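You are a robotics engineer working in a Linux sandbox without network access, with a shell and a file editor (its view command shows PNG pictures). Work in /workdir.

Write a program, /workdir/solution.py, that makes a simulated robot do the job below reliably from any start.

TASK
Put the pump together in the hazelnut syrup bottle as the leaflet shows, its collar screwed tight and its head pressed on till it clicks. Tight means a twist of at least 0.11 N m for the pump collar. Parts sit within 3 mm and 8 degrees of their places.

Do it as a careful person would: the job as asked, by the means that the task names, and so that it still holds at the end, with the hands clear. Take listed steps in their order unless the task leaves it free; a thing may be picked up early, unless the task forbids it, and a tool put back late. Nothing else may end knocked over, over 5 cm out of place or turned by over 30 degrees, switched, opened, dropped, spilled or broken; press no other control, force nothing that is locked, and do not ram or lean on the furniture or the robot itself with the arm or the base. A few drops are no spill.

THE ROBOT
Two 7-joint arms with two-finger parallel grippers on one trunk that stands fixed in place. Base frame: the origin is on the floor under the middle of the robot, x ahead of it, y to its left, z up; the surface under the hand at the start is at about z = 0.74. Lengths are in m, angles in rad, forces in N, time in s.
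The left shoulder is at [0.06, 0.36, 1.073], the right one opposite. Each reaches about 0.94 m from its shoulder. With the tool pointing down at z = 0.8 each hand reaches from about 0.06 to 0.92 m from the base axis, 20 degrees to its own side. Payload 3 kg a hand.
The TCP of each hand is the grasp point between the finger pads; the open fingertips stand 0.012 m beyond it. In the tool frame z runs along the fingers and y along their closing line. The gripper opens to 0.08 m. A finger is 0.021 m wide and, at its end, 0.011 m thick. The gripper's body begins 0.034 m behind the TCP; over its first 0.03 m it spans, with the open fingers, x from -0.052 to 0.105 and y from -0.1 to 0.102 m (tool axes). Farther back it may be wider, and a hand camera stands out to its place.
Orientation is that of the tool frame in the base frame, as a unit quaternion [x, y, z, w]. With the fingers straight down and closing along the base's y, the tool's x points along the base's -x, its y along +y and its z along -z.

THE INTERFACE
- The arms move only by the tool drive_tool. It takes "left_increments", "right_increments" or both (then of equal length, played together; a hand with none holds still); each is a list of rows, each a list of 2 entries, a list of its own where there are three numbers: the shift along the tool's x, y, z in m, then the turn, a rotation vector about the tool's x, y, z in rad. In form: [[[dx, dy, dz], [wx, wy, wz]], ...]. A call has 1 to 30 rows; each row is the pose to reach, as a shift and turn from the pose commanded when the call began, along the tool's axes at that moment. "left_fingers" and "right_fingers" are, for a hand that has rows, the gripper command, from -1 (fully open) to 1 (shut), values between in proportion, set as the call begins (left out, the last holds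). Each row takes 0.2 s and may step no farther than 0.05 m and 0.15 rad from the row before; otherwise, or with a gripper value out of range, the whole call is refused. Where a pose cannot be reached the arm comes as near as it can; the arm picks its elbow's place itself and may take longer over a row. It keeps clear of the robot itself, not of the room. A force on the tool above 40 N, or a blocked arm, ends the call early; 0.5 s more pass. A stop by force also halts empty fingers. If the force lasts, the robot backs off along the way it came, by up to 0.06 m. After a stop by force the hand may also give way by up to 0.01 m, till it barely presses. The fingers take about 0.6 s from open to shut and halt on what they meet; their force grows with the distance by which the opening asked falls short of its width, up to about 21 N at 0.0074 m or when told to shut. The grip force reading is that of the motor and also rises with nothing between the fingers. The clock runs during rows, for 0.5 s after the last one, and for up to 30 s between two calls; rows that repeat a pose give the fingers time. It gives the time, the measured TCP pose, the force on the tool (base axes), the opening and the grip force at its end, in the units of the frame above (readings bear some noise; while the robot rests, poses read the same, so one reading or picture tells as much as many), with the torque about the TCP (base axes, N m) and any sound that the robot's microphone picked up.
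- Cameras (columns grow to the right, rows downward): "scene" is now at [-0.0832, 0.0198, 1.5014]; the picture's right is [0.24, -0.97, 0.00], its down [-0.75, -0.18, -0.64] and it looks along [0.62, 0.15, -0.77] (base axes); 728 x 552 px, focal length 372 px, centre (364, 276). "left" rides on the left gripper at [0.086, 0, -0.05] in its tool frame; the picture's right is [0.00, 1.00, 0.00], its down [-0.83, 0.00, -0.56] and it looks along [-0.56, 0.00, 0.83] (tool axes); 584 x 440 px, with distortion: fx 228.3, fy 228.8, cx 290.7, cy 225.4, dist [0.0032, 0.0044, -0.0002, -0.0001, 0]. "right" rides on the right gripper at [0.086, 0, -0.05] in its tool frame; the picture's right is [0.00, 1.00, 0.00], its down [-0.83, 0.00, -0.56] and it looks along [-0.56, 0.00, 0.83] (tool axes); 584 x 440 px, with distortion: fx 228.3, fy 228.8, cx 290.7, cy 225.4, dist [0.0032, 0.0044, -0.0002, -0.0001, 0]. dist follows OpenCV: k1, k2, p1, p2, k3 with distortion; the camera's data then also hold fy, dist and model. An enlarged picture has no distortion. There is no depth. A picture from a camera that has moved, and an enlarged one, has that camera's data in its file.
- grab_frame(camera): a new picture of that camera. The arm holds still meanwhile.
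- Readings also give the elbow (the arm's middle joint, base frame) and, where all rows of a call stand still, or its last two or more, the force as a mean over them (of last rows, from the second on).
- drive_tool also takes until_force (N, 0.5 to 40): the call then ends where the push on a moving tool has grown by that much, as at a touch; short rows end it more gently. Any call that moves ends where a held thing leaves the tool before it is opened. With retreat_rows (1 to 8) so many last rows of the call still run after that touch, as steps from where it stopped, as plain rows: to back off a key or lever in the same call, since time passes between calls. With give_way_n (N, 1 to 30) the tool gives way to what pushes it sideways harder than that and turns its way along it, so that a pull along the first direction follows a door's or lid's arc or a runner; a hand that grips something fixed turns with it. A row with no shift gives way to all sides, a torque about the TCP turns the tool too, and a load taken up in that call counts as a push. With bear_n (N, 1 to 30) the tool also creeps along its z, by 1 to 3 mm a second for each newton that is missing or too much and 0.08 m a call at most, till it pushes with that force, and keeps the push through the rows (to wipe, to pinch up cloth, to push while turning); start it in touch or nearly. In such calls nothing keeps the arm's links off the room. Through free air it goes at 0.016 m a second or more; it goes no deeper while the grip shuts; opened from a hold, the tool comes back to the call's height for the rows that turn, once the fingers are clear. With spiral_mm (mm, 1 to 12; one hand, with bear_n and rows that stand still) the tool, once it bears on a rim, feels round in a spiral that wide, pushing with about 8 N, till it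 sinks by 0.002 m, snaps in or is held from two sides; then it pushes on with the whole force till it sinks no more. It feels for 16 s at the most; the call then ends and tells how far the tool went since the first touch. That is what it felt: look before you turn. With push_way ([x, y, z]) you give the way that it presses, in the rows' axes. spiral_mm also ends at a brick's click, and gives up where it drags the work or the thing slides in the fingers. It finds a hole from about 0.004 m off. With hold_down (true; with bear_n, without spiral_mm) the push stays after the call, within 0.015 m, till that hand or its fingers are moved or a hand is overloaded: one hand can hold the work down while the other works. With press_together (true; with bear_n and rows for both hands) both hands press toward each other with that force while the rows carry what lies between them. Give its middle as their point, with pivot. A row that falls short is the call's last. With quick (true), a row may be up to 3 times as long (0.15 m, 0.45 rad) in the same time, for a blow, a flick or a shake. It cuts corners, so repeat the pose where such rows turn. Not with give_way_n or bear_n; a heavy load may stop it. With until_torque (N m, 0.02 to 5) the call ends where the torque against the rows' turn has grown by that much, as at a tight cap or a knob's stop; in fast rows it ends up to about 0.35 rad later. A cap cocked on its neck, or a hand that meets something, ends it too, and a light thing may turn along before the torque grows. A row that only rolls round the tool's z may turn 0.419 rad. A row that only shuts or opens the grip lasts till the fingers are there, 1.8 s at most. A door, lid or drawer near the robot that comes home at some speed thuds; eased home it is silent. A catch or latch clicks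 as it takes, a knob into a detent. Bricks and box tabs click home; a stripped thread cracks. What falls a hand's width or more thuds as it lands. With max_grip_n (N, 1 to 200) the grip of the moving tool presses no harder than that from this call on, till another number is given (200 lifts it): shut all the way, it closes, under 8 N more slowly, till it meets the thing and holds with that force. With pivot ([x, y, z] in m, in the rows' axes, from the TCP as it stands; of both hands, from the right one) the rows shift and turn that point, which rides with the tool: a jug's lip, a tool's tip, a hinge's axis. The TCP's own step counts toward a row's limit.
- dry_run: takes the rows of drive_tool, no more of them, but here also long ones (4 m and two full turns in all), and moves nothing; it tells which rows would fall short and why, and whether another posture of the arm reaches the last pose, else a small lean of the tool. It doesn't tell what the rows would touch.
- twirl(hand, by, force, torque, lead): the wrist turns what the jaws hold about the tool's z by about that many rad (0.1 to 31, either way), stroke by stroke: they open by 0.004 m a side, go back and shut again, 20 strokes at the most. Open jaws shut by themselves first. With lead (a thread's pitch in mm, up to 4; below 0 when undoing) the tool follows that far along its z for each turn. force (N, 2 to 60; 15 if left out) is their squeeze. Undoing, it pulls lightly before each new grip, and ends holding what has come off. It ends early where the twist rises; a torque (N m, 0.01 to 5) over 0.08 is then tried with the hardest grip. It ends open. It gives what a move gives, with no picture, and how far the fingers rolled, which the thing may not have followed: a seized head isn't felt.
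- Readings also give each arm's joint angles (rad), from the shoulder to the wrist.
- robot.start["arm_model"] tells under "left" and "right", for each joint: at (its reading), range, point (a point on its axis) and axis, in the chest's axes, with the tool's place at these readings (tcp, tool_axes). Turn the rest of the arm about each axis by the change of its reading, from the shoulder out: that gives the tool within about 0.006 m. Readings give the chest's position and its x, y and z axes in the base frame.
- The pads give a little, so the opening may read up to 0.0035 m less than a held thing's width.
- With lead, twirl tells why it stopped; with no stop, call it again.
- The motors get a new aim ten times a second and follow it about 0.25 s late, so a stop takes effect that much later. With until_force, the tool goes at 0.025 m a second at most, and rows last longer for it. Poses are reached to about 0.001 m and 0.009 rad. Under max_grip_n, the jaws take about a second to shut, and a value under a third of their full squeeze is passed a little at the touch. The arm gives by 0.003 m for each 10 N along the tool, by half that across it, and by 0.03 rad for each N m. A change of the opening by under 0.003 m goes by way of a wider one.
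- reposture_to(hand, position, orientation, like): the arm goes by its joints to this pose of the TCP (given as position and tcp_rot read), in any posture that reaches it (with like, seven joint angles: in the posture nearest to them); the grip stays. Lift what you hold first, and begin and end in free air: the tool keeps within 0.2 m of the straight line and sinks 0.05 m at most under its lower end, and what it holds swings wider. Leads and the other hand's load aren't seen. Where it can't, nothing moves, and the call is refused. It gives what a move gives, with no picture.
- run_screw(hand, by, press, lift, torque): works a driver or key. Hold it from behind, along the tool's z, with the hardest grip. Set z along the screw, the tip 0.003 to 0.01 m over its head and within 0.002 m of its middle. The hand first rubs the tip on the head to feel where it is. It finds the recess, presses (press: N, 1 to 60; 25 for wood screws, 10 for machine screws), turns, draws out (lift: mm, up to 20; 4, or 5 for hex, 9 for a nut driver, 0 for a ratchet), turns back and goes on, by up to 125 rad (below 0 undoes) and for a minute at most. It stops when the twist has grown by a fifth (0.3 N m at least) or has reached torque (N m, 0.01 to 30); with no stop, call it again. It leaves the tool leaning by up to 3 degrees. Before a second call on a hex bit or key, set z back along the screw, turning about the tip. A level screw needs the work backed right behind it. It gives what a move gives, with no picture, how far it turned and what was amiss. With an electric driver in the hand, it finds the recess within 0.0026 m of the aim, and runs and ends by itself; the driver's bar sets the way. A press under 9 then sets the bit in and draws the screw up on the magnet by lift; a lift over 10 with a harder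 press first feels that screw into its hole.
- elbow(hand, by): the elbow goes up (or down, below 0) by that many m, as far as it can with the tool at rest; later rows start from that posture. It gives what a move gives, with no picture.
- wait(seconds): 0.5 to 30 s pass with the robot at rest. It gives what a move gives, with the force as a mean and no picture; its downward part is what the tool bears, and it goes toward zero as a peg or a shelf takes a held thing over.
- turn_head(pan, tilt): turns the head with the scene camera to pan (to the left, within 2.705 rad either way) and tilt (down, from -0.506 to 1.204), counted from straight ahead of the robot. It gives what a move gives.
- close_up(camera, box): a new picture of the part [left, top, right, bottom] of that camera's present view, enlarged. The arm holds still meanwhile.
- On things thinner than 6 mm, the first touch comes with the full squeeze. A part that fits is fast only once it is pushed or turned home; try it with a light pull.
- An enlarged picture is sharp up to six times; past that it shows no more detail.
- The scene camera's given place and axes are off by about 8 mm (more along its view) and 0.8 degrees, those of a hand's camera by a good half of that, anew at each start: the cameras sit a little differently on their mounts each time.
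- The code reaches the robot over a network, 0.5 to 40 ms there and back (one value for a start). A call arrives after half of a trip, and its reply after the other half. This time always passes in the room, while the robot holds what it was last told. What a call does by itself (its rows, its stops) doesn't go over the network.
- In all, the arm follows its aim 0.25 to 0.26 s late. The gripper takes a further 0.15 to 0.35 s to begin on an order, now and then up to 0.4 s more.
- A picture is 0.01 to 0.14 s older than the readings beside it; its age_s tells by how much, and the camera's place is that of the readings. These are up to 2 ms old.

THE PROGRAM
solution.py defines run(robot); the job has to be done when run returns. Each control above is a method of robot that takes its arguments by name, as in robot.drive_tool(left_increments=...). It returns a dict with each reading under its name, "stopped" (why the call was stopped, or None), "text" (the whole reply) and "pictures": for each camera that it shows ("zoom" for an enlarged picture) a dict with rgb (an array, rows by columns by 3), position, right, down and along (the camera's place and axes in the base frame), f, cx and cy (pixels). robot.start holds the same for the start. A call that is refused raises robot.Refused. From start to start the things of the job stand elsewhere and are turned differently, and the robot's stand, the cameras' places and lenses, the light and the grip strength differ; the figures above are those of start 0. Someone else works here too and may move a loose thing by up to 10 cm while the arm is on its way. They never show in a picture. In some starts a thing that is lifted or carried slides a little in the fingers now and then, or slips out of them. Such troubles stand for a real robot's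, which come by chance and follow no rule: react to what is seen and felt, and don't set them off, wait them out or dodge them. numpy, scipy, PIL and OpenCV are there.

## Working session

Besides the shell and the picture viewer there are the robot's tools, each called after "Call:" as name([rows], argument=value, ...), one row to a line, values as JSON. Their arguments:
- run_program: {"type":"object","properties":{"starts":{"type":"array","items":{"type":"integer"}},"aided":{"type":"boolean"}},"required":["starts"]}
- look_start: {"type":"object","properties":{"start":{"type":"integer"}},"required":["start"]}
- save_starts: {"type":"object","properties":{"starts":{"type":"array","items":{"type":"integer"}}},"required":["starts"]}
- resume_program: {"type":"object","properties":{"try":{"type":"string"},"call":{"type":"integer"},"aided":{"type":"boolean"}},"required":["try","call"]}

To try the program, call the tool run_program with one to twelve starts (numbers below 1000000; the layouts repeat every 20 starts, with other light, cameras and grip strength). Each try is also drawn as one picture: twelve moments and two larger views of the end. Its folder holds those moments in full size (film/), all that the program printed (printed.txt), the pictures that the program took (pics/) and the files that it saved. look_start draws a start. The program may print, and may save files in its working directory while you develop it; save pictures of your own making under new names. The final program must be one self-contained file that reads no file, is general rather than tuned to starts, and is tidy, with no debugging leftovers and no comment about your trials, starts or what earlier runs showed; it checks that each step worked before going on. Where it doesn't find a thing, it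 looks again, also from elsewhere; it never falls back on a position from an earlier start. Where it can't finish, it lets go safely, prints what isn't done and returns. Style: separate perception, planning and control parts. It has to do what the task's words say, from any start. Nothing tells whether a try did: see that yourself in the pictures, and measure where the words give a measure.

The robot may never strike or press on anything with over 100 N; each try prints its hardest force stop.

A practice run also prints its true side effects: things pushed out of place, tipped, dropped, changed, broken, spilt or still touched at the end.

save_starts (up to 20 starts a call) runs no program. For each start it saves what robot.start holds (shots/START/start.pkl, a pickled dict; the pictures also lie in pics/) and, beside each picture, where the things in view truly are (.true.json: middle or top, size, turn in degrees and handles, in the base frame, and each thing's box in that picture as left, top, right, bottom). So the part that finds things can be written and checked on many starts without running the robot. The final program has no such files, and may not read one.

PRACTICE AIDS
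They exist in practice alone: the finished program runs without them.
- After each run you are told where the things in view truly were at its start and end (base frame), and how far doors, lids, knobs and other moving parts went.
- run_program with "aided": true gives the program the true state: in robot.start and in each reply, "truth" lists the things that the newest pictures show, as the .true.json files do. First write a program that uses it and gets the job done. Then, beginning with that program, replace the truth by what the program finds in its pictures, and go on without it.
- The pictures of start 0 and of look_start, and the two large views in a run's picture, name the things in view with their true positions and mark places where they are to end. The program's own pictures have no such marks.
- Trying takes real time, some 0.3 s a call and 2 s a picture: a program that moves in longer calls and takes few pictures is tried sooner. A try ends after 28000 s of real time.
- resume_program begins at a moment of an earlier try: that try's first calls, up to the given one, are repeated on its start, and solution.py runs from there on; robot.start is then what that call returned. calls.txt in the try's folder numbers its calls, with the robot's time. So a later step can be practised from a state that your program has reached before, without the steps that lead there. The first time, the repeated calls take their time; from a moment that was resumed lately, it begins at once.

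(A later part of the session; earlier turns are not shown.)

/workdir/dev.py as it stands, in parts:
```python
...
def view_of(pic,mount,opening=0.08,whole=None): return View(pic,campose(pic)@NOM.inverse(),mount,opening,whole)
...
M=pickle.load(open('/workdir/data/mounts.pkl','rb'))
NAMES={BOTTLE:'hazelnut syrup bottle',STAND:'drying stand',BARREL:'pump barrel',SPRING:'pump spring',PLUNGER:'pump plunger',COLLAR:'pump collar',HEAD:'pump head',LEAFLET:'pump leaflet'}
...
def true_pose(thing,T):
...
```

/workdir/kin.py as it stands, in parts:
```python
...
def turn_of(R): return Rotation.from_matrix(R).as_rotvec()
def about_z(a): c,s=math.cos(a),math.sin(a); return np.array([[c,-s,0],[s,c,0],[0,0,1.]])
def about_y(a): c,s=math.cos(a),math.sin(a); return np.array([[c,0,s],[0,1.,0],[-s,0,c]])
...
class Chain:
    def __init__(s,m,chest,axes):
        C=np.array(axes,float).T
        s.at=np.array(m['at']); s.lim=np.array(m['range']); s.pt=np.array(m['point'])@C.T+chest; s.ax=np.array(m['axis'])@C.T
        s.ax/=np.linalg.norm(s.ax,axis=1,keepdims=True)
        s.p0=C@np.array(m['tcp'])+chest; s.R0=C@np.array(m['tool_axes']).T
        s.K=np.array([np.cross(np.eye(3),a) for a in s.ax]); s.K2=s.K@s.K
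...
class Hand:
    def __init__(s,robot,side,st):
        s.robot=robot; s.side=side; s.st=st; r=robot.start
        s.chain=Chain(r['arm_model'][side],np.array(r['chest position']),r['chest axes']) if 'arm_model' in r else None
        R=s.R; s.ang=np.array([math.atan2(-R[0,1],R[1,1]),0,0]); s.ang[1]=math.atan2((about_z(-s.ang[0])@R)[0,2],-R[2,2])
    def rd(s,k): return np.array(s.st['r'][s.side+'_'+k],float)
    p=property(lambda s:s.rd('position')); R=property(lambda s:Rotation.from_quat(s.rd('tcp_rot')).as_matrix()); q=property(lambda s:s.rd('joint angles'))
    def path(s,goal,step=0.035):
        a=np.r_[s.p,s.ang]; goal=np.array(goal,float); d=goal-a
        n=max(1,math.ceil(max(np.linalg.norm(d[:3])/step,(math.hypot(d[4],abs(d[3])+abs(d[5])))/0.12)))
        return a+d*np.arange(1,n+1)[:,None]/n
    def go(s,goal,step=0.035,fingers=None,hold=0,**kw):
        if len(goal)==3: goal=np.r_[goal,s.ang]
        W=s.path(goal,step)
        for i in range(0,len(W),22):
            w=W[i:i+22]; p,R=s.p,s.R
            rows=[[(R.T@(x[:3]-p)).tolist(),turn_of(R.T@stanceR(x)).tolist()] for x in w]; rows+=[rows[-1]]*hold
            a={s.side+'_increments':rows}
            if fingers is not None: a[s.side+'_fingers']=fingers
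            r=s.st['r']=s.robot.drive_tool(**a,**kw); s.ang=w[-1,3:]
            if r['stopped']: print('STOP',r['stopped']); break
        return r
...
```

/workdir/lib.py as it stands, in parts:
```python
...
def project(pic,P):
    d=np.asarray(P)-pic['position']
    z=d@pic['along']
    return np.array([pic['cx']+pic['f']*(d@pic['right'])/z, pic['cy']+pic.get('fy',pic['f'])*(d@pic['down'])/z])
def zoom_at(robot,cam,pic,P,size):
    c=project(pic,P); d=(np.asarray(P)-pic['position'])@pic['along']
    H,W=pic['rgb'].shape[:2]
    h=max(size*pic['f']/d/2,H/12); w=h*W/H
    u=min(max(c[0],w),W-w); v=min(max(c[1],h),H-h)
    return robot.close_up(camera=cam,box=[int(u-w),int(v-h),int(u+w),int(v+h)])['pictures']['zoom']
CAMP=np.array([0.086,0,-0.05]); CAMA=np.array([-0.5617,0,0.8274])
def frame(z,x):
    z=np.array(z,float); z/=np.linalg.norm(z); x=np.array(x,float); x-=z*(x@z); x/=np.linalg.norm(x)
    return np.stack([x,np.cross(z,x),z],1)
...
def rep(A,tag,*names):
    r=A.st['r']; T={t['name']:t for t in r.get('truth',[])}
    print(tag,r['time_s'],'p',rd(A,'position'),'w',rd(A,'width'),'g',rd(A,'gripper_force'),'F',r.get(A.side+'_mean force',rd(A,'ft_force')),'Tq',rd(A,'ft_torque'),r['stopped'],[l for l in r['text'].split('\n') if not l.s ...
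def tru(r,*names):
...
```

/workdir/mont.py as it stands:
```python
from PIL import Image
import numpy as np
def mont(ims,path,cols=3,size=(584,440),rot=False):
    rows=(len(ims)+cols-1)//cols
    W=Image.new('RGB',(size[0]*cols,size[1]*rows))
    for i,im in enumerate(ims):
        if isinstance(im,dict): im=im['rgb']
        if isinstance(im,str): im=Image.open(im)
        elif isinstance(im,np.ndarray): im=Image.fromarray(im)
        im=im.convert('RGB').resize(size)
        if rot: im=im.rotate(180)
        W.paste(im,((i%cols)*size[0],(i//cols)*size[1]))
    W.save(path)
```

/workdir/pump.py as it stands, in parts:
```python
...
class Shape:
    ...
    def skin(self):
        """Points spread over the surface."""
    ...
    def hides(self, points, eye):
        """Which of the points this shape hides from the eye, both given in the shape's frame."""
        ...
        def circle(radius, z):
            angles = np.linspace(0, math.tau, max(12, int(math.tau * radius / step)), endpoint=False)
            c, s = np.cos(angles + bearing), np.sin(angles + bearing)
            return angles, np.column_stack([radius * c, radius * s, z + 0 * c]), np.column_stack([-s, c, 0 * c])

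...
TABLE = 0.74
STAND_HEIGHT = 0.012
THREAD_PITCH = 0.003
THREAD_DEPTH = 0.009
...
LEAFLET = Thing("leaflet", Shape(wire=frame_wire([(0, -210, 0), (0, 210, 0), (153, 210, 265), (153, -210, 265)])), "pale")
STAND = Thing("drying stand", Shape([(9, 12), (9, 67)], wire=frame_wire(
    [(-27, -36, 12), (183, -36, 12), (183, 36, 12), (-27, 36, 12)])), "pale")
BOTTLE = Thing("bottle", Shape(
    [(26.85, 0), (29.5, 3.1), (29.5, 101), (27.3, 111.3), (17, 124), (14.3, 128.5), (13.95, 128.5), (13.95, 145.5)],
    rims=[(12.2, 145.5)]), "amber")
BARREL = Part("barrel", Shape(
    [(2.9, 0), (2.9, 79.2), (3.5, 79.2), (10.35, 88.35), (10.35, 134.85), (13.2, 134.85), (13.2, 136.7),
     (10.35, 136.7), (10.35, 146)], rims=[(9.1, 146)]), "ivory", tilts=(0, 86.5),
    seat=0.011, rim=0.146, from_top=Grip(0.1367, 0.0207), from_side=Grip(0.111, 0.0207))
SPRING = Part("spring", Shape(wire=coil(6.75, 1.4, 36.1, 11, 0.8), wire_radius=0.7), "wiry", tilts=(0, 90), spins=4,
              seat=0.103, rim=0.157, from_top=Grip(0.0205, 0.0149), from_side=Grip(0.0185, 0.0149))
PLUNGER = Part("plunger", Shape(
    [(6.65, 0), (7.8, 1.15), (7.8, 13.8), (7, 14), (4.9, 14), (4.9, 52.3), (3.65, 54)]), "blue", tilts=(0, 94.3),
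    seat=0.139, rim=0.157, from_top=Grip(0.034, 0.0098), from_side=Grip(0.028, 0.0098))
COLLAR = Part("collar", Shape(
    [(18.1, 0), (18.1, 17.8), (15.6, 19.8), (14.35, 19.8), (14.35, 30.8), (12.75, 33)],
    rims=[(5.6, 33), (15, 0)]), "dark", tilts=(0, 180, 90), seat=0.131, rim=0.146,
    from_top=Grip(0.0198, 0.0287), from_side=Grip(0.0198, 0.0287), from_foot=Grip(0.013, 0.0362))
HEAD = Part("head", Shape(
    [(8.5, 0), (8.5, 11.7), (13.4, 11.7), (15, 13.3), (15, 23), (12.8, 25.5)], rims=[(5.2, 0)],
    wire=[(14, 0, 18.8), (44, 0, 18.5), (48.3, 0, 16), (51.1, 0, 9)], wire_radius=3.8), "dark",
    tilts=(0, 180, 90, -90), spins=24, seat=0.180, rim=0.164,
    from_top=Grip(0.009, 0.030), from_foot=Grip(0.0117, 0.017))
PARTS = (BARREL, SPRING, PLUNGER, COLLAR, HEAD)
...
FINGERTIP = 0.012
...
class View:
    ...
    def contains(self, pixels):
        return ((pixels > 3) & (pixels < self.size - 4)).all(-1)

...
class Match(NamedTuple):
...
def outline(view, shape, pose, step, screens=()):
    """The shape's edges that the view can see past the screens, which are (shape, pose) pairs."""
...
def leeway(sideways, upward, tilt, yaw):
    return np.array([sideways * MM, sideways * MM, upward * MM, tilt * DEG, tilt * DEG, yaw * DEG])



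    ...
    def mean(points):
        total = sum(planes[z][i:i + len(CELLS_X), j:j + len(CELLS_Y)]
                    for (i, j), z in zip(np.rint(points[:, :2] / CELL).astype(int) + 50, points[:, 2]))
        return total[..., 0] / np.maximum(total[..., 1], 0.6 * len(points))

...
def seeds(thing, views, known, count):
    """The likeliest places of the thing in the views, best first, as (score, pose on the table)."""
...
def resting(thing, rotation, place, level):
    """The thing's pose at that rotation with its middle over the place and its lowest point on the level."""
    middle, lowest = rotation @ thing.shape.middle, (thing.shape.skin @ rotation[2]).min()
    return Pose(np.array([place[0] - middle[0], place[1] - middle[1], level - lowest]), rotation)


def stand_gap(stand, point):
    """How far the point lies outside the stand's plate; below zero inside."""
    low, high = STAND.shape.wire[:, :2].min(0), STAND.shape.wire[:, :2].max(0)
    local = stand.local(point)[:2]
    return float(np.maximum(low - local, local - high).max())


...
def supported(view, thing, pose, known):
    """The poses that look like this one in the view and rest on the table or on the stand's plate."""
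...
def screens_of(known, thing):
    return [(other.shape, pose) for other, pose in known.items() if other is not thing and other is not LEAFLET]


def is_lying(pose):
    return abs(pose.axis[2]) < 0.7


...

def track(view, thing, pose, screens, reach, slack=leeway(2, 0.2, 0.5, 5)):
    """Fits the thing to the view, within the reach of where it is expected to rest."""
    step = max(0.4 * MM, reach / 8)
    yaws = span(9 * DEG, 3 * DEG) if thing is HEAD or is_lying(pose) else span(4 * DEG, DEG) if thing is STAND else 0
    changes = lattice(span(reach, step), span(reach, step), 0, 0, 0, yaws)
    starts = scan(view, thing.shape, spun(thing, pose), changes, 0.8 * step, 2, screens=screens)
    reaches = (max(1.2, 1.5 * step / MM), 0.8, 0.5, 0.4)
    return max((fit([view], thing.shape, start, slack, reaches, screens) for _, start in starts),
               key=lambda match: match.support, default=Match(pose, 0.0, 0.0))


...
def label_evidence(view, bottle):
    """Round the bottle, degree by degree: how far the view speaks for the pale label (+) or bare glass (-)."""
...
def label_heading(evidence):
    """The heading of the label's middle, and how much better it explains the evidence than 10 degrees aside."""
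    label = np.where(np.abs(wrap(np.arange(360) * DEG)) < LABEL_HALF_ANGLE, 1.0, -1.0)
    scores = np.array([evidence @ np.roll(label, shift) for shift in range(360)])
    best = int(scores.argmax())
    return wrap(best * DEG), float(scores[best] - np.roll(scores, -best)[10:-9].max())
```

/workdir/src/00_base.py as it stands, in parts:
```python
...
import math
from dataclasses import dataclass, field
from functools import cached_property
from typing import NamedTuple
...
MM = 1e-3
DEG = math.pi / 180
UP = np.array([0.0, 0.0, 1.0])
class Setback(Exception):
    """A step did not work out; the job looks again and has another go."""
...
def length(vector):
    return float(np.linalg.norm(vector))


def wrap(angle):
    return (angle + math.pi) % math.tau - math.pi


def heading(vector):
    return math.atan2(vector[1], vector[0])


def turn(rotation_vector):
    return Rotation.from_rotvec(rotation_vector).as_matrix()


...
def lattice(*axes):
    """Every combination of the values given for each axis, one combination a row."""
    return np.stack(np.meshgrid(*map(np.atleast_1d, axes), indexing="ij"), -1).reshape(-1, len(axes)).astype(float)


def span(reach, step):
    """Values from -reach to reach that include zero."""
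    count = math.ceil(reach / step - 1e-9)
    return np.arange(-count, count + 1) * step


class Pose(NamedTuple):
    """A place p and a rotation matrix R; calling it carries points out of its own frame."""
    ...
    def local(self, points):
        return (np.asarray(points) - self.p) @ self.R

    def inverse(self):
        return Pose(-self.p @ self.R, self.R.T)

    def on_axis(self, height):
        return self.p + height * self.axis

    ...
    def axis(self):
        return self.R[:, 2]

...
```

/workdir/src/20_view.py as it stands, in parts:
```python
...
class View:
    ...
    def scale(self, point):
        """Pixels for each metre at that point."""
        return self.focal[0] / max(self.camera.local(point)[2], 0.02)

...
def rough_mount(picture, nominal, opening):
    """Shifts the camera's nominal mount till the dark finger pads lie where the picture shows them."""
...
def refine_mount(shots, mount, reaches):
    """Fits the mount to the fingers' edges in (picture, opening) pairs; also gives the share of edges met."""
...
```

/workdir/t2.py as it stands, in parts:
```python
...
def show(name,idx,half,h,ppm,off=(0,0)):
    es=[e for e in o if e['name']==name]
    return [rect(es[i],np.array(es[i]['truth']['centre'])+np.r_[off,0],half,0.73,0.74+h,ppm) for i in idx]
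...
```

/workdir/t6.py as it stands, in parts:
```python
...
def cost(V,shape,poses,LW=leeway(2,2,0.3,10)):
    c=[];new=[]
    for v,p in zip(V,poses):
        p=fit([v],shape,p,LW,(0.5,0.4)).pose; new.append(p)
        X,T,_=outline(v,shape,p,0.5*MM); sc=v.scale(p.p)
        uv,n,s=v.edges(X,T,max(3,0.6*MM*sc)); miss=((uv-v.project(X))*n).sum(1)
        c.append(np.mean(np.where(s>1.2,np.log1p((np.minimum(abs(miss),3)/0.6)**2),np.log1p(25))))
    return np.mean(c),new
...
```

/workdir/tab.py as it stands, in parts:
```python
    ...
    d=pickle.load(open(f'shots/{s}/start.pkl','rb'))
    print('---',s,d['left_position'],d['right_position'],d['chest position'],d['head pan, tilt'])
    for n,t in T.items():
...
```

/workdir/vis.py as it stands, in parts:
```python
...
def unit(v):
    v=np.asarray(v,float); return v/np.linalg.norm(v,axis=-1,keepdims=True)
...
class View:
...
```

```bash
cd /workdir; cat > src/30_plan.py <<'E'

# ======================================================================================
# Planning: stances, the arms' reach, obstacles, routes and grasps
# ======================================================================================

DOWN = np.diag([-1.0, 1.0, -1.0])
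TIP_CORNERS = lattice([-0.0105, 0.0105], 0, FINGERTIP)
FULL_OPENING = 0.08
HOVER = 0.04


class Stance(NamedTuple):
    """Where the TCP is and how the hand is turned.

    At zero angles the fingers point down and the camera is on the robot's side; a lean above zero lowers the camera.
    """
    p: np.ndarray
    yaw: float = 0.0
    lean: float = 0.0
    roll: float = 0.0

    @property
    def tool(self):
        return Pose(self.p, about_z(self.yaw) @ about_y(-self.lean) @ DOWN @ about_z(self.roll))

    def at(self, p):
        return self._replace(p=np.asarray(p, float))

    def raised(self, height):
        return self.at(self.p + height * UP)

    def matching(self, tool):
        """The stance with this roll, and angles near these, that gives the tool's pose."""
        rotation = tool.R @ about_z(-self.roll) @ DOWN
        yaw = self.yaw + wrap(heading(rotation[:, 1]) - math.pi / 2 - self.yaw)
        forward = about_z(-yaw) @ rotation[:, 0]
        return Stance(tool.p, yaw, self.lean + wrap(math.atan2(forward[2], forward[0]) - self.lean), self.roll)

    def towards(self, goal, step, angle):
        """Evenly spaced stances up to the goal, no farther apart than the step and the angle."""
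        start, change = np.r_[self.p, self[1:]], np.r_[goal.p, goal[1:]] - np.r_[self.p, self[1:]]
        count = max(1, math.ceil(max(length(change[:3]) / step,
                                     math.hypot(change[4], abs(change[3]) + abs(change[5])) / angle)))
        return [Stance(row[:3], *row[3:]) for row in start + change * np.arange(1, count + 1)[:, None] / count]


def box_surface(x, y, z, step):
    axes = [np.linspace(low, high, 2 + int((high - low) / step)) for low, high in (x, y, z)]
    points = lattice(*axes)
    return points[((points == points.min(0)) | (points == points.max(0))).any(1)]


def with_radius(points, radius):
    return np.column_stack([points, np.full(len(points), radius)])


FINGER = np.vstack([lattice(np.linspace(-wide, wide, 5), np.linspace(0, thick, 4), z) for z, wide, thick in MM * np.array(
    [(12, 10.5, 12), (6, 10.5, 14.3), (0, 10.5, 14.3), (-6, 10.5, 16), (-13, 11, 20), (-20, 11, 24), (-28, 11.5, 27)])])
HAND_BODY = np.vstack([
    with_radius(box_surface((-0.032, 0.032), (-0.102, 0.102), (-0.105, -0.034), 0.011), 0.005),
    with_radius(box_surface((-0.052, -0.028), (-0.017, 0.017), (-0.078, -0.036), 0.009), 0.005),
    with_radius(box_surface((0.03, 0.105), (-0.018, 0.018), (-0.071, -0.036), 0.009), 0.005),
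    with_radius(lattice(0, 0, [-0.13, -0.17, -0.21, -0.25]), 0.06),
    with_radius(lattice(0, -0.06, -0.128), 0.04)])


def hand_balls(opening):
    """The hand as balls in the tool's frame, rows of x, y, z and a radius that includes the margin to keep."""
    finger = FINGER + [0, opening / 2, 0]
    return np.vstack([with_radius(np.vstack([finger, finger * [1, -1, 1]]), 0.001), HAND_BODY])


class Block(NamedTuple):
    """An obstacle: a box with the given half sizes, grown sideways by the radius."""
    pose: Pose
    half: np.ndarray
    radius: float = 0.0

    @classmethod
    def between(cls, low, high, frame=Pose(np.zeros(3)), radius=0.0):
        return cls(frame @ Pose(np.add(low, high) / 2), np.subtract(high, low) / 2, radius)

    def distance(self, points):
        x, y, z = (np.abs(self.pose.local(points)) - self.half).T
        flat = np.hypot(np.maximum(x, 0), np.maximum(y, 0)) + np.minimum(np.maximum(x, y), 0) - self.radius
        return np.hypot(np.maximum(flat, 0), np.maximum(z, 0)) + np.minimum(np.maximum(flat, z), 0)


def blocks_of(thing, pose):
    shape = thing.shape
    if thing is LEAFLET:
        return [Block.between((0, -0.215, 0), (0.2, 0.215, 0.31), pose @ Pose(np.zeros(3), about_y(30 * DEG)))]
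    blocks = [Block.between((0, 0, low[1]), (0, 0, high[1]), pose, max(low[0], high[0]))
              for low, high in zip(shape.profile, shape.profile[1:]) if high[1] - low[1] > MM]
    if len(shape.wire):
        blocks.append(Block.between(shape.wire.min(0) - shape.wire_radius, shape.wire.max(0) + shape.wire_radius, pose))
    if thing is STAND:
        blocks.append(Block.between((0.054, 0, 0), (0.152, 0, 0.026), pose, 0.012))
    return blocks


ROBOT_BLOCKS = [Block.between((-0.3, -0.36, 0), (0.06, 0.36, 1.15), radius=0.1)]
NEIGHBOURS_TALL = [Block.between((0.3, 0.52, 0), (1.2, 1.2, 0.98)), Block.between((0.7, 0.42, 0), (1.2, 1.2, 1.02)),
                   Block.between((0.7, -1.2, 0), (1.2, -0.48, 1.02))]
NEIGHBOURS_LOW = [Block.between((0.3, 0.39, 0), (1.2, 1.2, 0.775)), Block.between((0.3, -1.2, 0), (1.2, -0.46, 0.83))]


class Room:
    """The obstacles, made from the known things and the neighbours' workplaces on either side."""

    def __init__(self, known, wary=True):
        self.blocks = [block for thing, pose in known.items() for block in blocks_of(thing, pose)]
        self.blocks += ROBOT_BLOCKS + NEIGHBOURS_TALL + (NEIGHBOURS_LOW if wary else [])
        tops = [pose(thing.shape.skin)[:, 2].max() for thing, pose in known.items() if thing is not LEAFLET]
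        self.ceiling = max([TABLE + 0.16, *tops]) + 0.02

    def clearance(self, balls, enough=0.015):
        """The least gap between the balls and the obstacles, up to what counts as enough."""
        points, radii = balls[:, :3], balls[:, 3]
        if (points[:, 2] - radii).min() < TABLE:
            return -1.0
        middle = (points.min(0) + points.max(0)) / 2
        extent = (np.linalg.norm(points - middle, axis=1) + radii).max()
        near = [block for block in self.blocks if block.distance(middle[None])[0] < extent + enough]
        return min([enough] + [(block.distance(points) - radii).min() for block in near])

    def hand_clearance(self, stance, opening):
        balls = hand_balls(opening)
        return self.clearance(np.column_stack([stance.tool(balls[:, :3]), balls[:, 3]]))

    def route(self, start, goal, load, extra=0.0):
        """Corners of a way up over all loose things, across and down; the load is points in the tool's frame."""
        balls = np.vstack([hand_balls(FULL_OPENING), with_radius(load, 0)])
        depth = max((balls[:, 3] - balls[:, :3] @ stance.tool.R[2]).max()
                    for stance in [start] + start.towards(goal, 1, 0.3))
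        safe = self.ceiling + depth + extra
        return [start.raised(max(0, safe - start.p[2])), goal.raised(max(0, safe - goal.p[2])), goal]


class Arm:
    """An arm's kinematics. Like the robot, it follows the tool with the least motion of its joints."""

    def __init__(self, model, chest):
        self.readings, self.limits = np.array(model["at"]), np.array(model["range"])
        self.points, self.axes = chest(model["point"]), unit(model["axis"]) @ chest.R.T
        self.tool = chest @ Pose(np.array(model["tcp"]), np.array(model["tool_axes"]).T)
        self.skews = np.array([np.cross(np.eye(3), axis) for axis in self.axes])

    def forward(self, joints):
        """The tool's pose, and a point on and the direction of each joint's axis."""
        angles = (joints - self.readings)[:, None, None]
        turns = np.eye(3) + np.sin(angles) * self.skews + (1 - np.cos(angles)) * self.skews @ self.skews
        rotation, shift, points, axes = np.eye(3), np.zeros(3), np.empty((7, 3)), np.empty((7, 3))
        for k in range(7):
            points[k], axes[k] = rotation @ self.points[k] + shift, rotation @ self.axes[k]
            rotation = rotation @ turns[k]
            shift = points[k] - rotation @ self.points[k]
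        return Pose(shift, rotation) @ self.tool, points, axes

    def solve(self, joints, goal):
        """The joints that reach the goal from these, or None where they fall short or come near a limit."""
        for _ in range(6):
            tool, points, axes = self.forward(joints)
            miss = np.r_[goal.p - tool.p, 0.3 * turn_of(goal.R @ tool.R.T)]
            if length(miss) < 1.5 * MM:
                free = np.minimum(joints - self.limits[:, 0], self.limits[:, 1] - joints)
                return joints if free.min() > 0.08 and joints[3] > 0.65 else None
            slope = np.vstack([np.cross(axes, tool.p - points).T, 0.3 * axes.T])
            joints = joints + slope.T @ np.linalg.solve(slope @ slope.T + 1e-4 * np.eye(6), miss)
        return None

    def follow(self, joints, corners, room, opening):
        """The joints at the end of a way through the corners, or None if it is out of reach or blocked."""
        way = [stance for a, b in zip(corners, corners[1:]) for stance in a.towards(b, 0.05, 0.25)]
        postures = []
        for stance in way:
            joints = self.solve(joints, stance.tool)
            if joints is None:
                return None
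            postures.append(joints)
        for stance, posture in zip(way[::-1], postures[::-1]):
            elbow, wrist = self.forward(posture)[1][[3, 5]]
            if room.clearance(with_radius(np.linspace(wrist, (elbow + wrist) / 2, 4), 0.07)) < 0:
                return None
            if length((stance.p - corners[0].p)[:2]) > 0.01 and room.hand_clearance(stance, opening) < 0:
                return None
        return joints


class Grasp(NamedTuple):
    """A way to grip a part: the stance, the opening on the way there, the part's width there and its pose in the tool."""
    stance: Stance
    opening: float
    width: float
    hold: Pose


def grip_on(part, pose):
    return part.from_side if is_lying(pose) else part.from_top if pose.axis[2] > 0 else part.from_foot


def grasp_at(part, pose, yaw, lean, spare):
    """The grasp of the resting part at these angles, its fingers opened by the spare beyond the part's width."""
    grip, stance = grip_on(part, pose), Stance(pose.p, yaw, lean)
    outward = -pose.axis if grip is part.from_foot else pose.axis
    tips = TIP_CORNERS @ stance.tool.R.T
    p = pose.on_axis(grip.limit) + outward * ((-tips @ outward).max() + 0.8 * MM)
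    floor = pose(part.shape.skin)[:, 2].min() + 1.5 * MM
    stance = stance.at(p).raised(max(0, floor - p[2] - tips[:, 2].min()))
    return Grasp(stance, grip.width + spare, grip.width, stance.tool.inverse() @ pose)


def end_for_end(part, pose):
    return pose @ Pose(part.shape.height * UP, np.diag([1.0, -1.0, -1.0]))


def grasps(part, pose, room):
    """Yields each free grasp of the resting part with its cost."""
    if grip_on(part, pose) is None:
        return
    if is_lying(pose):
        poses = [pose, end_for_end(part, pose)] if part is SPRING else [pose]
        options = [(each, heading(each.axis) + yaw, lean * DEG)
                   for each in poses for yaw in (0, math.pi) for lean in (0, -10, -20, 10)]
    else:
        yaws = span(180 * DEG, 15 * DEG)[1:]
        if part is HEAD and pose.axis[2] > 0:
            yaws = np.add.outer([0, math.pi], span(24 * DEG, 12 * DEG)).ravel() + heading(pose.R[:, 0])
        options = [(pose, yaw, lean * DEG) for yaw in yaws for lean in (0, -15, 15, -30, 30)]
    for each, yaw, lean in options:
        for spare in (0.016, 0.009):
            grasp = grasp_at(part, each, wrap(yaw), lean, spare)
            gap = room.hand_clearance(grasp.stance, grasp.opening)
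            if gap > 0:
                yield 4 * abs(lean) + 150 * max(0, 0.012 - gap) + 60 * (0.016 - spare), grasp
                break


def upright_lean(hold):
    """The lean of the hand at which the held part stands upright."""
    return math.atan2(-hold.axis[0], -hold.axis[2])


def carrying(hold, yaw, foot):
    """The stance at this yaw that holds the part upright with its foot at that place."""
    stance = Stance(np.zeros(3), yaw, upright_lean(hold))
    return stance.at(foot - stance.tool(hold.p))


def spout_yaw(hold, spout):
    """The hand's yaw at which the upright head's spout has that heading."""
    return wrap(spout - heading(carrying(hold, 0, np.zeros(3)).tool.R @ hold.R[:, 0]))


def release_height(part, hold):
    """The height of the part's foot when it is let go: at its seat, unless the fingers would meet the rim first."""
    tips = carrying(hold, 0, np.zeros(3)).tool(TIP_CORNERS)[:, 2].min()
    return TABLE + max(part.seat + (THREAD_DEPTH if part is COLLAR else 0), part.rim + 1.2 * MM - tips)


def placings(hold, foot, near, spout=None):
    """Stances that hold the part upright on the foot, those near the given yaw first."""
    yaws = span(300 * DEG, 20 * DEG) if spout is None else spout_yaw(hold, spout) + span(math.tau, math.tau)
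    return [carrying(hold, yaw, foot) for yaw in sorted(yaws, key=lambda yaw: abs(yaw - near))]


def free_spots(room):
    """Places on the table to set a part down on, the roomiest first."""
    spots = lattice(np.arange(0.42, 0.62, 0.04), span(0.16, 0.04), TABLE)
    gaps = [room.clearance(with_radius(spot + np.outer([0.005, 0.05, 0.1], UP), 0), 0.11) for spot in spots]
    return spots[np.argsort(np.abs(spots[:, 1]) / 10 - np.array(gaps))][:8]

E
cat > src/40_control.py <<'E'

# ======================================================================================
# Control: the hands and their cameras
# ======================================================================================

FAST, GENTLE, CREEP = 0.035, 0.012, 0.003
CALIBRATION_BOXES = {0.04: ([100, 265, 332, 440], [252, 265, 484, 440]),
                     FULL_OPENING: ([60, 265, 292, 440], [292, 265, 524, 440])}


class Hand:
    """One arm with its gripper and camera. It keeps its stance, and the part that it holds with that part's hold."""

    def __init__(self, robot, side, readings):
        self.robot, self.side, self.readings = robot, side, readings
        self.sign = 1 if side == "left" else -1
        chest = Pose(np.array(readings["chest position"]), np.array(readings["chest axes"]).T)
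        self.arm = Arm(readings["arm_model"][side], chest)
        self.stance = Stance(np.zeros(3)).matching(self.tool)
        self.lookout = Stance(np.array([0.35, 0.17 * self.sign, 1.09]))
        self.rest = Stance(np.array([0.36, 0.55 * self.sign, 1.15]))
        self.ready_joints = self.joints
        self.part = self.hold = None
        self.lens = robot.start["pictures"][side]
        axes = Rotation.from_matrix(np.column_stack([self.lens[name] for name in ("right", "down", "along")]))
        self.mount = self.tool.inverse() @ Pose(np.array(self.lens["position"]), axes.as_matrix())

    def read(self, name):
        return np.array(self.readings[f"{self.side}_{name}"], float)

    @property
    def tool(self):
        return Pose(self.read("position"), Rotation.from_quat(self.read("tcp_rot")).as_matrix())

    @property
    def joints(self):
        return self.read("joint angles")

    @property
    def width(self):
        return float(self.read("width"))

    @property
    def load(self):
        return self.hold(self.part.shape.skin) if self.part else np.zeros((0, 3))

    def drive(self, rows, opening=None, near=None, **options):
        """Plays rows of shift and turn; tells whether the call ran to its end."""
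        options[f"{self.side}_increments"] = [[list(map(float, half)) for half in row] for row in rows]
        if opening is not None:
            options[f"{self.side}_fingers"] = 1 - 2 * min(opening, FULL_OPENING) / FULL_OPENING
        self.readings.update(self.robot.drive_tool(**options))
        tool = self.tool
        nearest = min(near or [self.stance], key=lambda s: length(s.p - tool.p) + length(s.tool.R - tool.R))
        self.stance = nearest.matching(tool)
        return not self.readings["stopped"]

    def stay(self, rows=1, **options):
        return self.drive(np.zeros((rows, 2, 3)), **options)

    def move(self, *corners, step=FAST, **options):
        """Goes straight from corner to corner; tells whether it was not stopped on the way."""
        way = []
        for corner in corners:
            leg = (way[-1] if way else self.stance).towards(corner, step, 0.12)
            way += way[-1:] * (len(leg) > 1) + leg
        for first in range(0, len(way), 22):
            tool, batch = self.tool, way[first:first + 22]
            rows = [(tool.local(stance.p), turn_of(tool.R.T @ stance.tool.R)) for stance in batch]
            if not self.drive(rows, near=batch, **options):
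                return False
        return True

    def go(self, *corners, step=FAST, **options):
        """A move through free air, which has to arrive."""
        if not self.move(*corners, step=step, **options):
            raise Setback(f"the {self.side} hand was stopped: {self.readings['stopped']}")
        if length(self.tool.p - corners[-1].p) > 0.008:
            raise Setback(f"the {self.side} hand fell short")

    def settle(self, goal):
        """Goes to the goal and corrects what is left of the arm's error."""
        for _ in range(4):
            self.go(goal, step=GENTLE)
            if length(self.tool.p - goal.p) < 0.4 * MM:
                break

    def way_to(self, goal, room, opening, start=None, joints=None, load=None):
        """The corners of a free way to the goal and the joints there, or None."""
        start, joints = start or self.stance, self.joints if joints is None else joints
        for extra in (0, 0.08):
            corners = room.route(start, goal, self.load if load is None else load, extra)
            end = self.arm.follow(joints, [start] + corners, room, opening)
            if end is not None:
                return corners, end
        return None

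    def travel(self, goal, room):
        """Goes over the loose things to the goal, by way of the ready posture where there is no direct way."""
        way = self.way_to(goal, room, self.width)
        if way is None:
            self.straighten(room)
            way = self.way_to(goal, room, self.width)
        if way is None:
            raise Setback(f"the {self.side} hand has no way to its goal")
        self.go(*way[0])

    def straighten(self, room):
        """Rises and takes the ready posture at the lookout."""
        self.move(room.route(self.stance, self.lookout, self.load, 0.06)[0])
        orientation = Rotation.from_matrix(self.lookout.tool.R).as_quat()
        try:
            self.readings.update(self.robot.reposture_to(hand=self.side, position=self.lookout.p.tolist(),
                                                         orientation=orientation.tolist(), like=self.ready_joints.tolist()))
        except self.robot.Refused as refusal:
            raise Setback(f"the {self.side} arm cannot take its ready posture: {refusal}")
        self.stance = self.lookout.matching(self.tool)

    def set_opening(self, opening):
        """Opens or shuts the fingers and waits till they rest."""
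        self.stay(opening=opening)
        for _ in range(3):
            before = self.width
            self.stay()
            if abs(self.width - before) < 0.3 * MM:
                break

    def grip(self, width):
        """Shuts the fingers; tells whether something about that wide is between them."""
        self.set_opening(0)
        return -0.004 < self.width - width < 0.003

    def let_go(self, spare=0.014):
        self.part = self.hold = None
        self.set_opening(self.width + spare)

    def twist(self, count):
        """The twist that the hand puts on its work, clockwise from above, as a mean of so many readings."""
        torques = []
        for _ in range(count):
            self.readings.update(self.robot.wait(seconds=0.5))
            torques.append(self.read("ft_torque")[2])
        return float(np.mean(torques))

    def view(self, picture, whole=None):
        return View(picture, self.tool, self.mount, self.width + (MM if self.part else 0), whole)

    def whole_view(self):
        return self.view(self.robot.grab_frame(camera=self.side)["pictures"][self.side])

    def close_view(self, points, margin, whole=None):
        """An enlarged picture of the points, with so much room round them."""
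        lens = self.view(self.lens)
        pixels = np.clip(lens.project(points), 0, lens.size)
        needed = np.ptp(pixels, axis=0) + 2 * margin * lens.scale(np.mean(points, 0))
        half = lens.size / 2 * np.clip((needed / lens.size).max(), 1 / 6, 0.95)
        centre = np.clip((pixels.min(0) + pixels.max(0)) / 2, half, lens.size - half)
        box = np.rint(np.r_[centre - half, centre + half]).astype(int).tolist()
        return self.view(self.robot.close_up(camera=self.side, box=box)["pictures"]["zoom"], whole)

    def calibrate(self):
        """Finds the camera's true mount from the own fingers; tells whether that worked."""
        shots = []
        for opening, boxes in CALIBRATION_BOXES.items():
            self.set_opening(opening)
            shots += [(self.robot.close_up(camera=self.side, box=box)["pictures"]["zoom"], opening) for box in boxes]
        whole = self.robot.grab_frame(camera=self.side)["pictures"][self.side]
        mount, _ = refine_mount([(whole, FULL_OPENING)], rough_mount(whole, self.mount, FULL_OPENING), (5, 4))
        mount, share = refine_mount(shots, mount, (6, 4, 4))
        if share > 0.55:
            self.mount = mount
        return share > 0.55

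E
```

```text
(no output)
```

```bash
cd /workdir; python - <<'E'
s=open('src/25_find.py').read()
s=s.replace('''def track(view, thing, pose, screens, reach, slack=leeway(2, 0.2, 0.5, 5)):
    """Fits the thing to the view, within the reach of where it is expected to rest."""
    step = max(0.4 * MM, reach / 8)
    yaws = span(9 * DEG, 3 * DEG) if thing is HEAD or is_lying(pose) else span(4 * DEG, DEG) if thing is STAND else 0
    changes = lattice(span(reach, step), span(reach, step), 0, 0, 0, yaws)
''','''def track(view, thing, pose, screens, reach, slack=leeway(2, 0.2, 0.5, 5), rises=0):
    """Fits the thing to the view, within the reach of where it is expected to rest and at one of the rises."""
    step = max(0.4 * MM, reach / 8)
    yaws = span(9 * DEG, 3 * DEG) if thing is HEAD or is_lying(pose) else span(4 * DEG, DEG) if thing is STAND else 0
    changes = lattice(span(reach, step), span(reach, step), rises, 0, 0, yaws)
''')
open('src/25_find.py','w').write(s)
E
cat > src/50_scene.py <<'E'

# ======================================================================================
# The scene: what is known of the things, kept up to date through the hands' cameras
# ======================================================================================

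SURE = {BOTTLE: 0.45, BARREL: 0.4, SPRING: 0.38, PLUNGER: 0.7, COLLAR: 0.5, HEAD: 0.5}
SEARCH_ORDER = (LEAFLET, STAND, BOTTLE, BARREL, HEAD, COLLAR, PLUNGER, SPRING)


class Scene:
    """The poses of the things that stand about, and of the parts that are in the bottle."""

    def __init__(self):
        self.poses = {}
        self.fitted = []

    def room(self, wary=True):
        return Room(self.poses, wary)

    def screens(self, thing, hand=None):
        held = [(hand.part.shape, hand.tool @ hand.hold)] if hand and hand.part else []
        hollow = [BOTTLE, *self.fitted] if thing in self.fitted else []
        inside = hollow[hollow.index(thing) + 1:] if thing is BARREL and hollow else []
        return screens_of({other: pose for other, pose in self.poses.items() if other is not SPRING or other not in inside},
                          thing) + held

    def put_bottle(self, pose):
        """Notes the bottle's pose; what is in it goes along."""
        shift = (pose.p - self.poses.get(BOTTLE, pose).p) * [1, 1, 0]
        self.poses[BOTTLE] = Pose(np.r_[pose.p[:2], TABLE])
        for part in self.fitted:
            self.poses[part] = Pose(self.poses[part].p + shift, self.poses[part].R)

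    def seat_of(self, part):
        return self.poses[BOTTLE].p + part.seat * UP

    @property
    def tip(self):
        """The thing whose top the next part goes onto or into."""
        return PLUNGER if PLUNGER in self.fitted else BARREL if BARREL in self.fitted else BOTTLE

    @property
    def mouth(self):
        return self.poses[self.tip].on_axis(self.tip.shape.height)

    def survey(self, hands, things):
        """Checks or finds the things from where the hands are; gives those that were not found."""
        wholes, missing = [hand.whole_view() for hand in hands], []
        for thing in (thing for thing in SEARCH_ORDER if thing in things):
            if thing in self.poses and self._still_there(hands, thing):
                continue
            known = {other: pose for other, pose in self.poses.items()
                     if other is not thing and (thing is not BOTTLE or other not in self.fitted)}
            pose = self._spot(hands, wholes, thing, known)
            if pose is None:
                missing.append(thing)
                if thing is not BOTTLE:
                    self.poses.pop(thing, None)
            elif thing is BOTTLE:
                self.put_bottle(pose)
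            else:
                self.poses[thing] = pose
        return missing

    def _still_there(self, hands, thing):
        if thing is LEAFLET:
            return True
        pose = self.poses[thing]
        for hand in hands:
            view = hand.close_view(pose(thing.shape.skin), 0.02)
            match = track(view, thing, pose, self.screens(thing, hand), 4 * MM)
            if match.visible > 0.5 and match.support > (0.45 if thing is SPRING else 0.55):
                return length(match.pose.p - pose.p) < 0.005
        return False

    def _spot(self, hands, wholes, thing, known):
        if thing in (LEAFLET, STAND):
            score, pose = max(seeds(thing, wholes, known, 1), default=(0, None), key=lambda seed: seed[0])
            if score < 0.55:
                return None
            if thing is LEAFLET:
                return Pose(pose((0.01, 0, 0)), pose.R)
            matches = [track(hand.close_view(pose(thing.shape.skin), 0.02), thing, pose, [], 8 * MM) for hand in hands]
            return max(matches, key=lambda match: match.support * match.visible).pose
        best = (0.0, None)
        for first, view, point in self._leads(hands, wholes, thing, known):
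            size = thing.shape.height / 2 + 0.05
            others = [hand.close_view([point], size, whole) for hand, whole in zip(hands, wholes) if hand is not first]
            best = max(best, identify([view] + others, thing, point, known), key=lambda verdict: verdict[0])
            if best[0] > SURE[thing]:
                break
        return best[1] if best[0] > 0.65 * SURE[thing] else None

    @staticmethod
    def _leads(hands, wholes, thing, known):
        """Yields places worth a close look, each with the hand that saw it and that hand's enlarged picture."""
        size = thing.shape.height / 2 + 0.05
        if thing is BOTTLE or thing is BARREL and STAND in known:
            feet = ([pose.p for _, pose in seeds(thing, wholes, known, 2)] if thing is BOTTLE
                    else [known[STAND].p + STAND_HEIGHT * UP])
            for foot, (hand, whole) in itertools.product(feet, zip(hands, wholes)):
                yield hand, hand.close_view([foot + thing.shape.height / 2 * UP], size, whole), foot + thing.shape.middle
        if thing is BOTTLE:
            return
        leads = [(score, pose.p + 0.014 * UP, hand, whole) for hand, whole in zip(hands, wholes)
                 for score, pose in seeds(thing, [whole], known, 8 if thing is SPRING else 3) if score > 0.25]
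        examined = []
        for _, point, hand, whole in sorted(leads, key=lambda lead: -lead[0]):
            if any(other is hand and view.contains(view.project(point + lattice([-0.02, 0.02], [-0.02, 0.02], 0))).all()
                   for other, view in examined):
                continue
            view = hand.close_view([point], size, whole)
            examined.append((hand, view))
            for score, pose in seeds(thing, [view], known, 2 if thing is SPRING else 1):
                if score > (0.5 if thing is SPRING else 0.3):
                    yield hand, view, pose.p + 0.014 * UP

    def check_bottle_roughly(self, hand):
        """Makes sure that the bottle shows nowhere but where it is known to be."""
        known = {LEAFLET: self.poses[LEAFLET]} if LEAFLET in self.poses else {}
        for score, pose in seeds(BOTTLE, [hand.whole_view()], known, 1):
            if score > 0.5 and length(pose.p - self.poses[BOTTLE].p) > 0.035:
                raise Setback("the bottle has been moved")

    def check_stand(self, hand):
        pose = self.poses[STAND]
        match = track(hand.close_view(pose(STAND.shape.skin), 0.01), STAND, pose, self.screens(STAND, hand), 4 * MM)
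        if match.visible > 0.4 and match.support > 0.6:
            self.poses[STAND] = match.pose

    def check_part(self, hand, part, reach):
        """Measures a loose part anew from close by."""
        pose = self.poses[part]
        view = hand.close_view(pose(part.shape.skin), reach + 0.008)
        slack = leeway(2, 0.2, 2 if part is BARREL else 0.5, 10)
        starts = [pose] + [other for other in supported(view, part, pose, self.poses) if abs(other.p[2] - pose.p[2]) > 0.006]
        matches = [track(view, part, start, self.screens(part), reach, slack) for start in starts]
        match = max(matches, key=lambda match: match.support + 0.03 * (match is matches[0]))
        if match.visible < 0.25:
            return pose
        if match.support < 0.3:
            raise Setback(f"the {part.name} is not where it was")
        self.poses[part] = match.pose
        return match.pose

    def check_bottle(self, hand, reach=6 * MM):
        pose = self.poses[BOTTLE]
        view = hand.close_view(pose(BOTTLE.shape.skin), reach + 0.005)
        match = track(view, BOTTLE, pose, self.screens(BOTTLE, hand), reach, leeway(2, 0.1, 0.1, 5))
        if match.visible > 0.25:
            if match.support < 0.3:
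                raise Setback("the bottle is not where it was")
            self.put_bottle(match.pose)

    def check_mouth(self, hand):
        """Measures the bottle and then the top of what is in it."""
        self.check_bottle(hand)
        tip = self.tip
        if tip is not BOTTLE:
            view = hand.close_view([self.mouth, self.mouth - 0.02 * UP], 0.018)
            slack = leeway(1.5, 0.2, 2 if tip is PLUNGER else 0.5, 5)
            match = track(view, tip, self.poses[tip], self.screens(tip, hand), 3 * MM, slack)
            if match.visible > 0.5 and match.support < 0.3:
                raise Setback(f"the {tip.name} does not show in the bottle")
            if match.visible > 0.3 and match.support > 0.3:
                self.poses[tip] = match.pose

    def check_hold(self, hand):
        """Measures how the hand holds its part."""
        part = hand.part
        view = hand.close_view(hand.tool(hand.load), 0.014)
        view.tool, view.camera = Pose(np.zeros(3)), hand.mount
        match = find_hold(view, part, hand.hold)
        if match.support < 0.25:
            raise Setback(f"the {part.name} does not show in the fingers")
        hand.hold = match.pose

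    def check_seat(self, hand, part, expected, rises):
        """Measures a part in the bottle, at one of the rises over its expected pose; gives its pose or None."""
        self.check_bottle(hand)
        expected = Pose(np.r_[self.mouth[:2] if part is HEAD else self.poses[BOTTLE].p[:2], expected.p[2]], expected.R)
        points = expected(part.shape.skin)
        view = hand.close_view(points[points[:, 2] > TABLE + 0.13], 0.02)
        match = track(view, part, expected, self.screens(part), 1.6 * MM, leeway(0.7, 2, 2, 10), rises)
        return match.pose if match.support > 0.3 else None

E
cat > src/60_job.py <<'E'

# ======================================================================================
# The job
# ======================================================================================

GOES = 7
TIGHT = 0.145
VANTAGES = ((0.35, 0.17, 1.09, 0), (0.6, 0.24, 1.06, -70), (0.45, 0.2, 1.06, -35), (0.36, 0.32, 1.12, 20),
            (0.52, 0.22, 1.06, -100))


class Job:
    def __init__(self, robot):
        readings = dict(robot.start)
        self.hands = [Hand(robot, side, readings) for side in ("left", "right")]
        self.scene = Scene()
        self.worker = self.hands[0]
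        self.released = None
        self.spout = None
        self.steps = [("find the things", self.get_ready)]
        self.steps += [(f"put in the {part.name}", partial(self.install, part)) for part in (BARREL, SPRING, PLUNGER)]
        self.steps += [("put on the collar", partial(self.install, COLLAR)), ("screw the collar tight", self.screw_down),
                       ("find the label", self.find_label), ("press on the head", partial(self.install, HEAD))]

    def carry_out(self):
        while self.steps:
            name, step = self.steps[0]
            for go in range(GOES):
                try:
                    if go:
                        self.recover()
                    step()
                    break
                except (Setback, self.worker.robot.Refused) as setback:
                    print(f"Could not {name} yet: {setback}")
            else:
                return
            print(f"Done: {name}")
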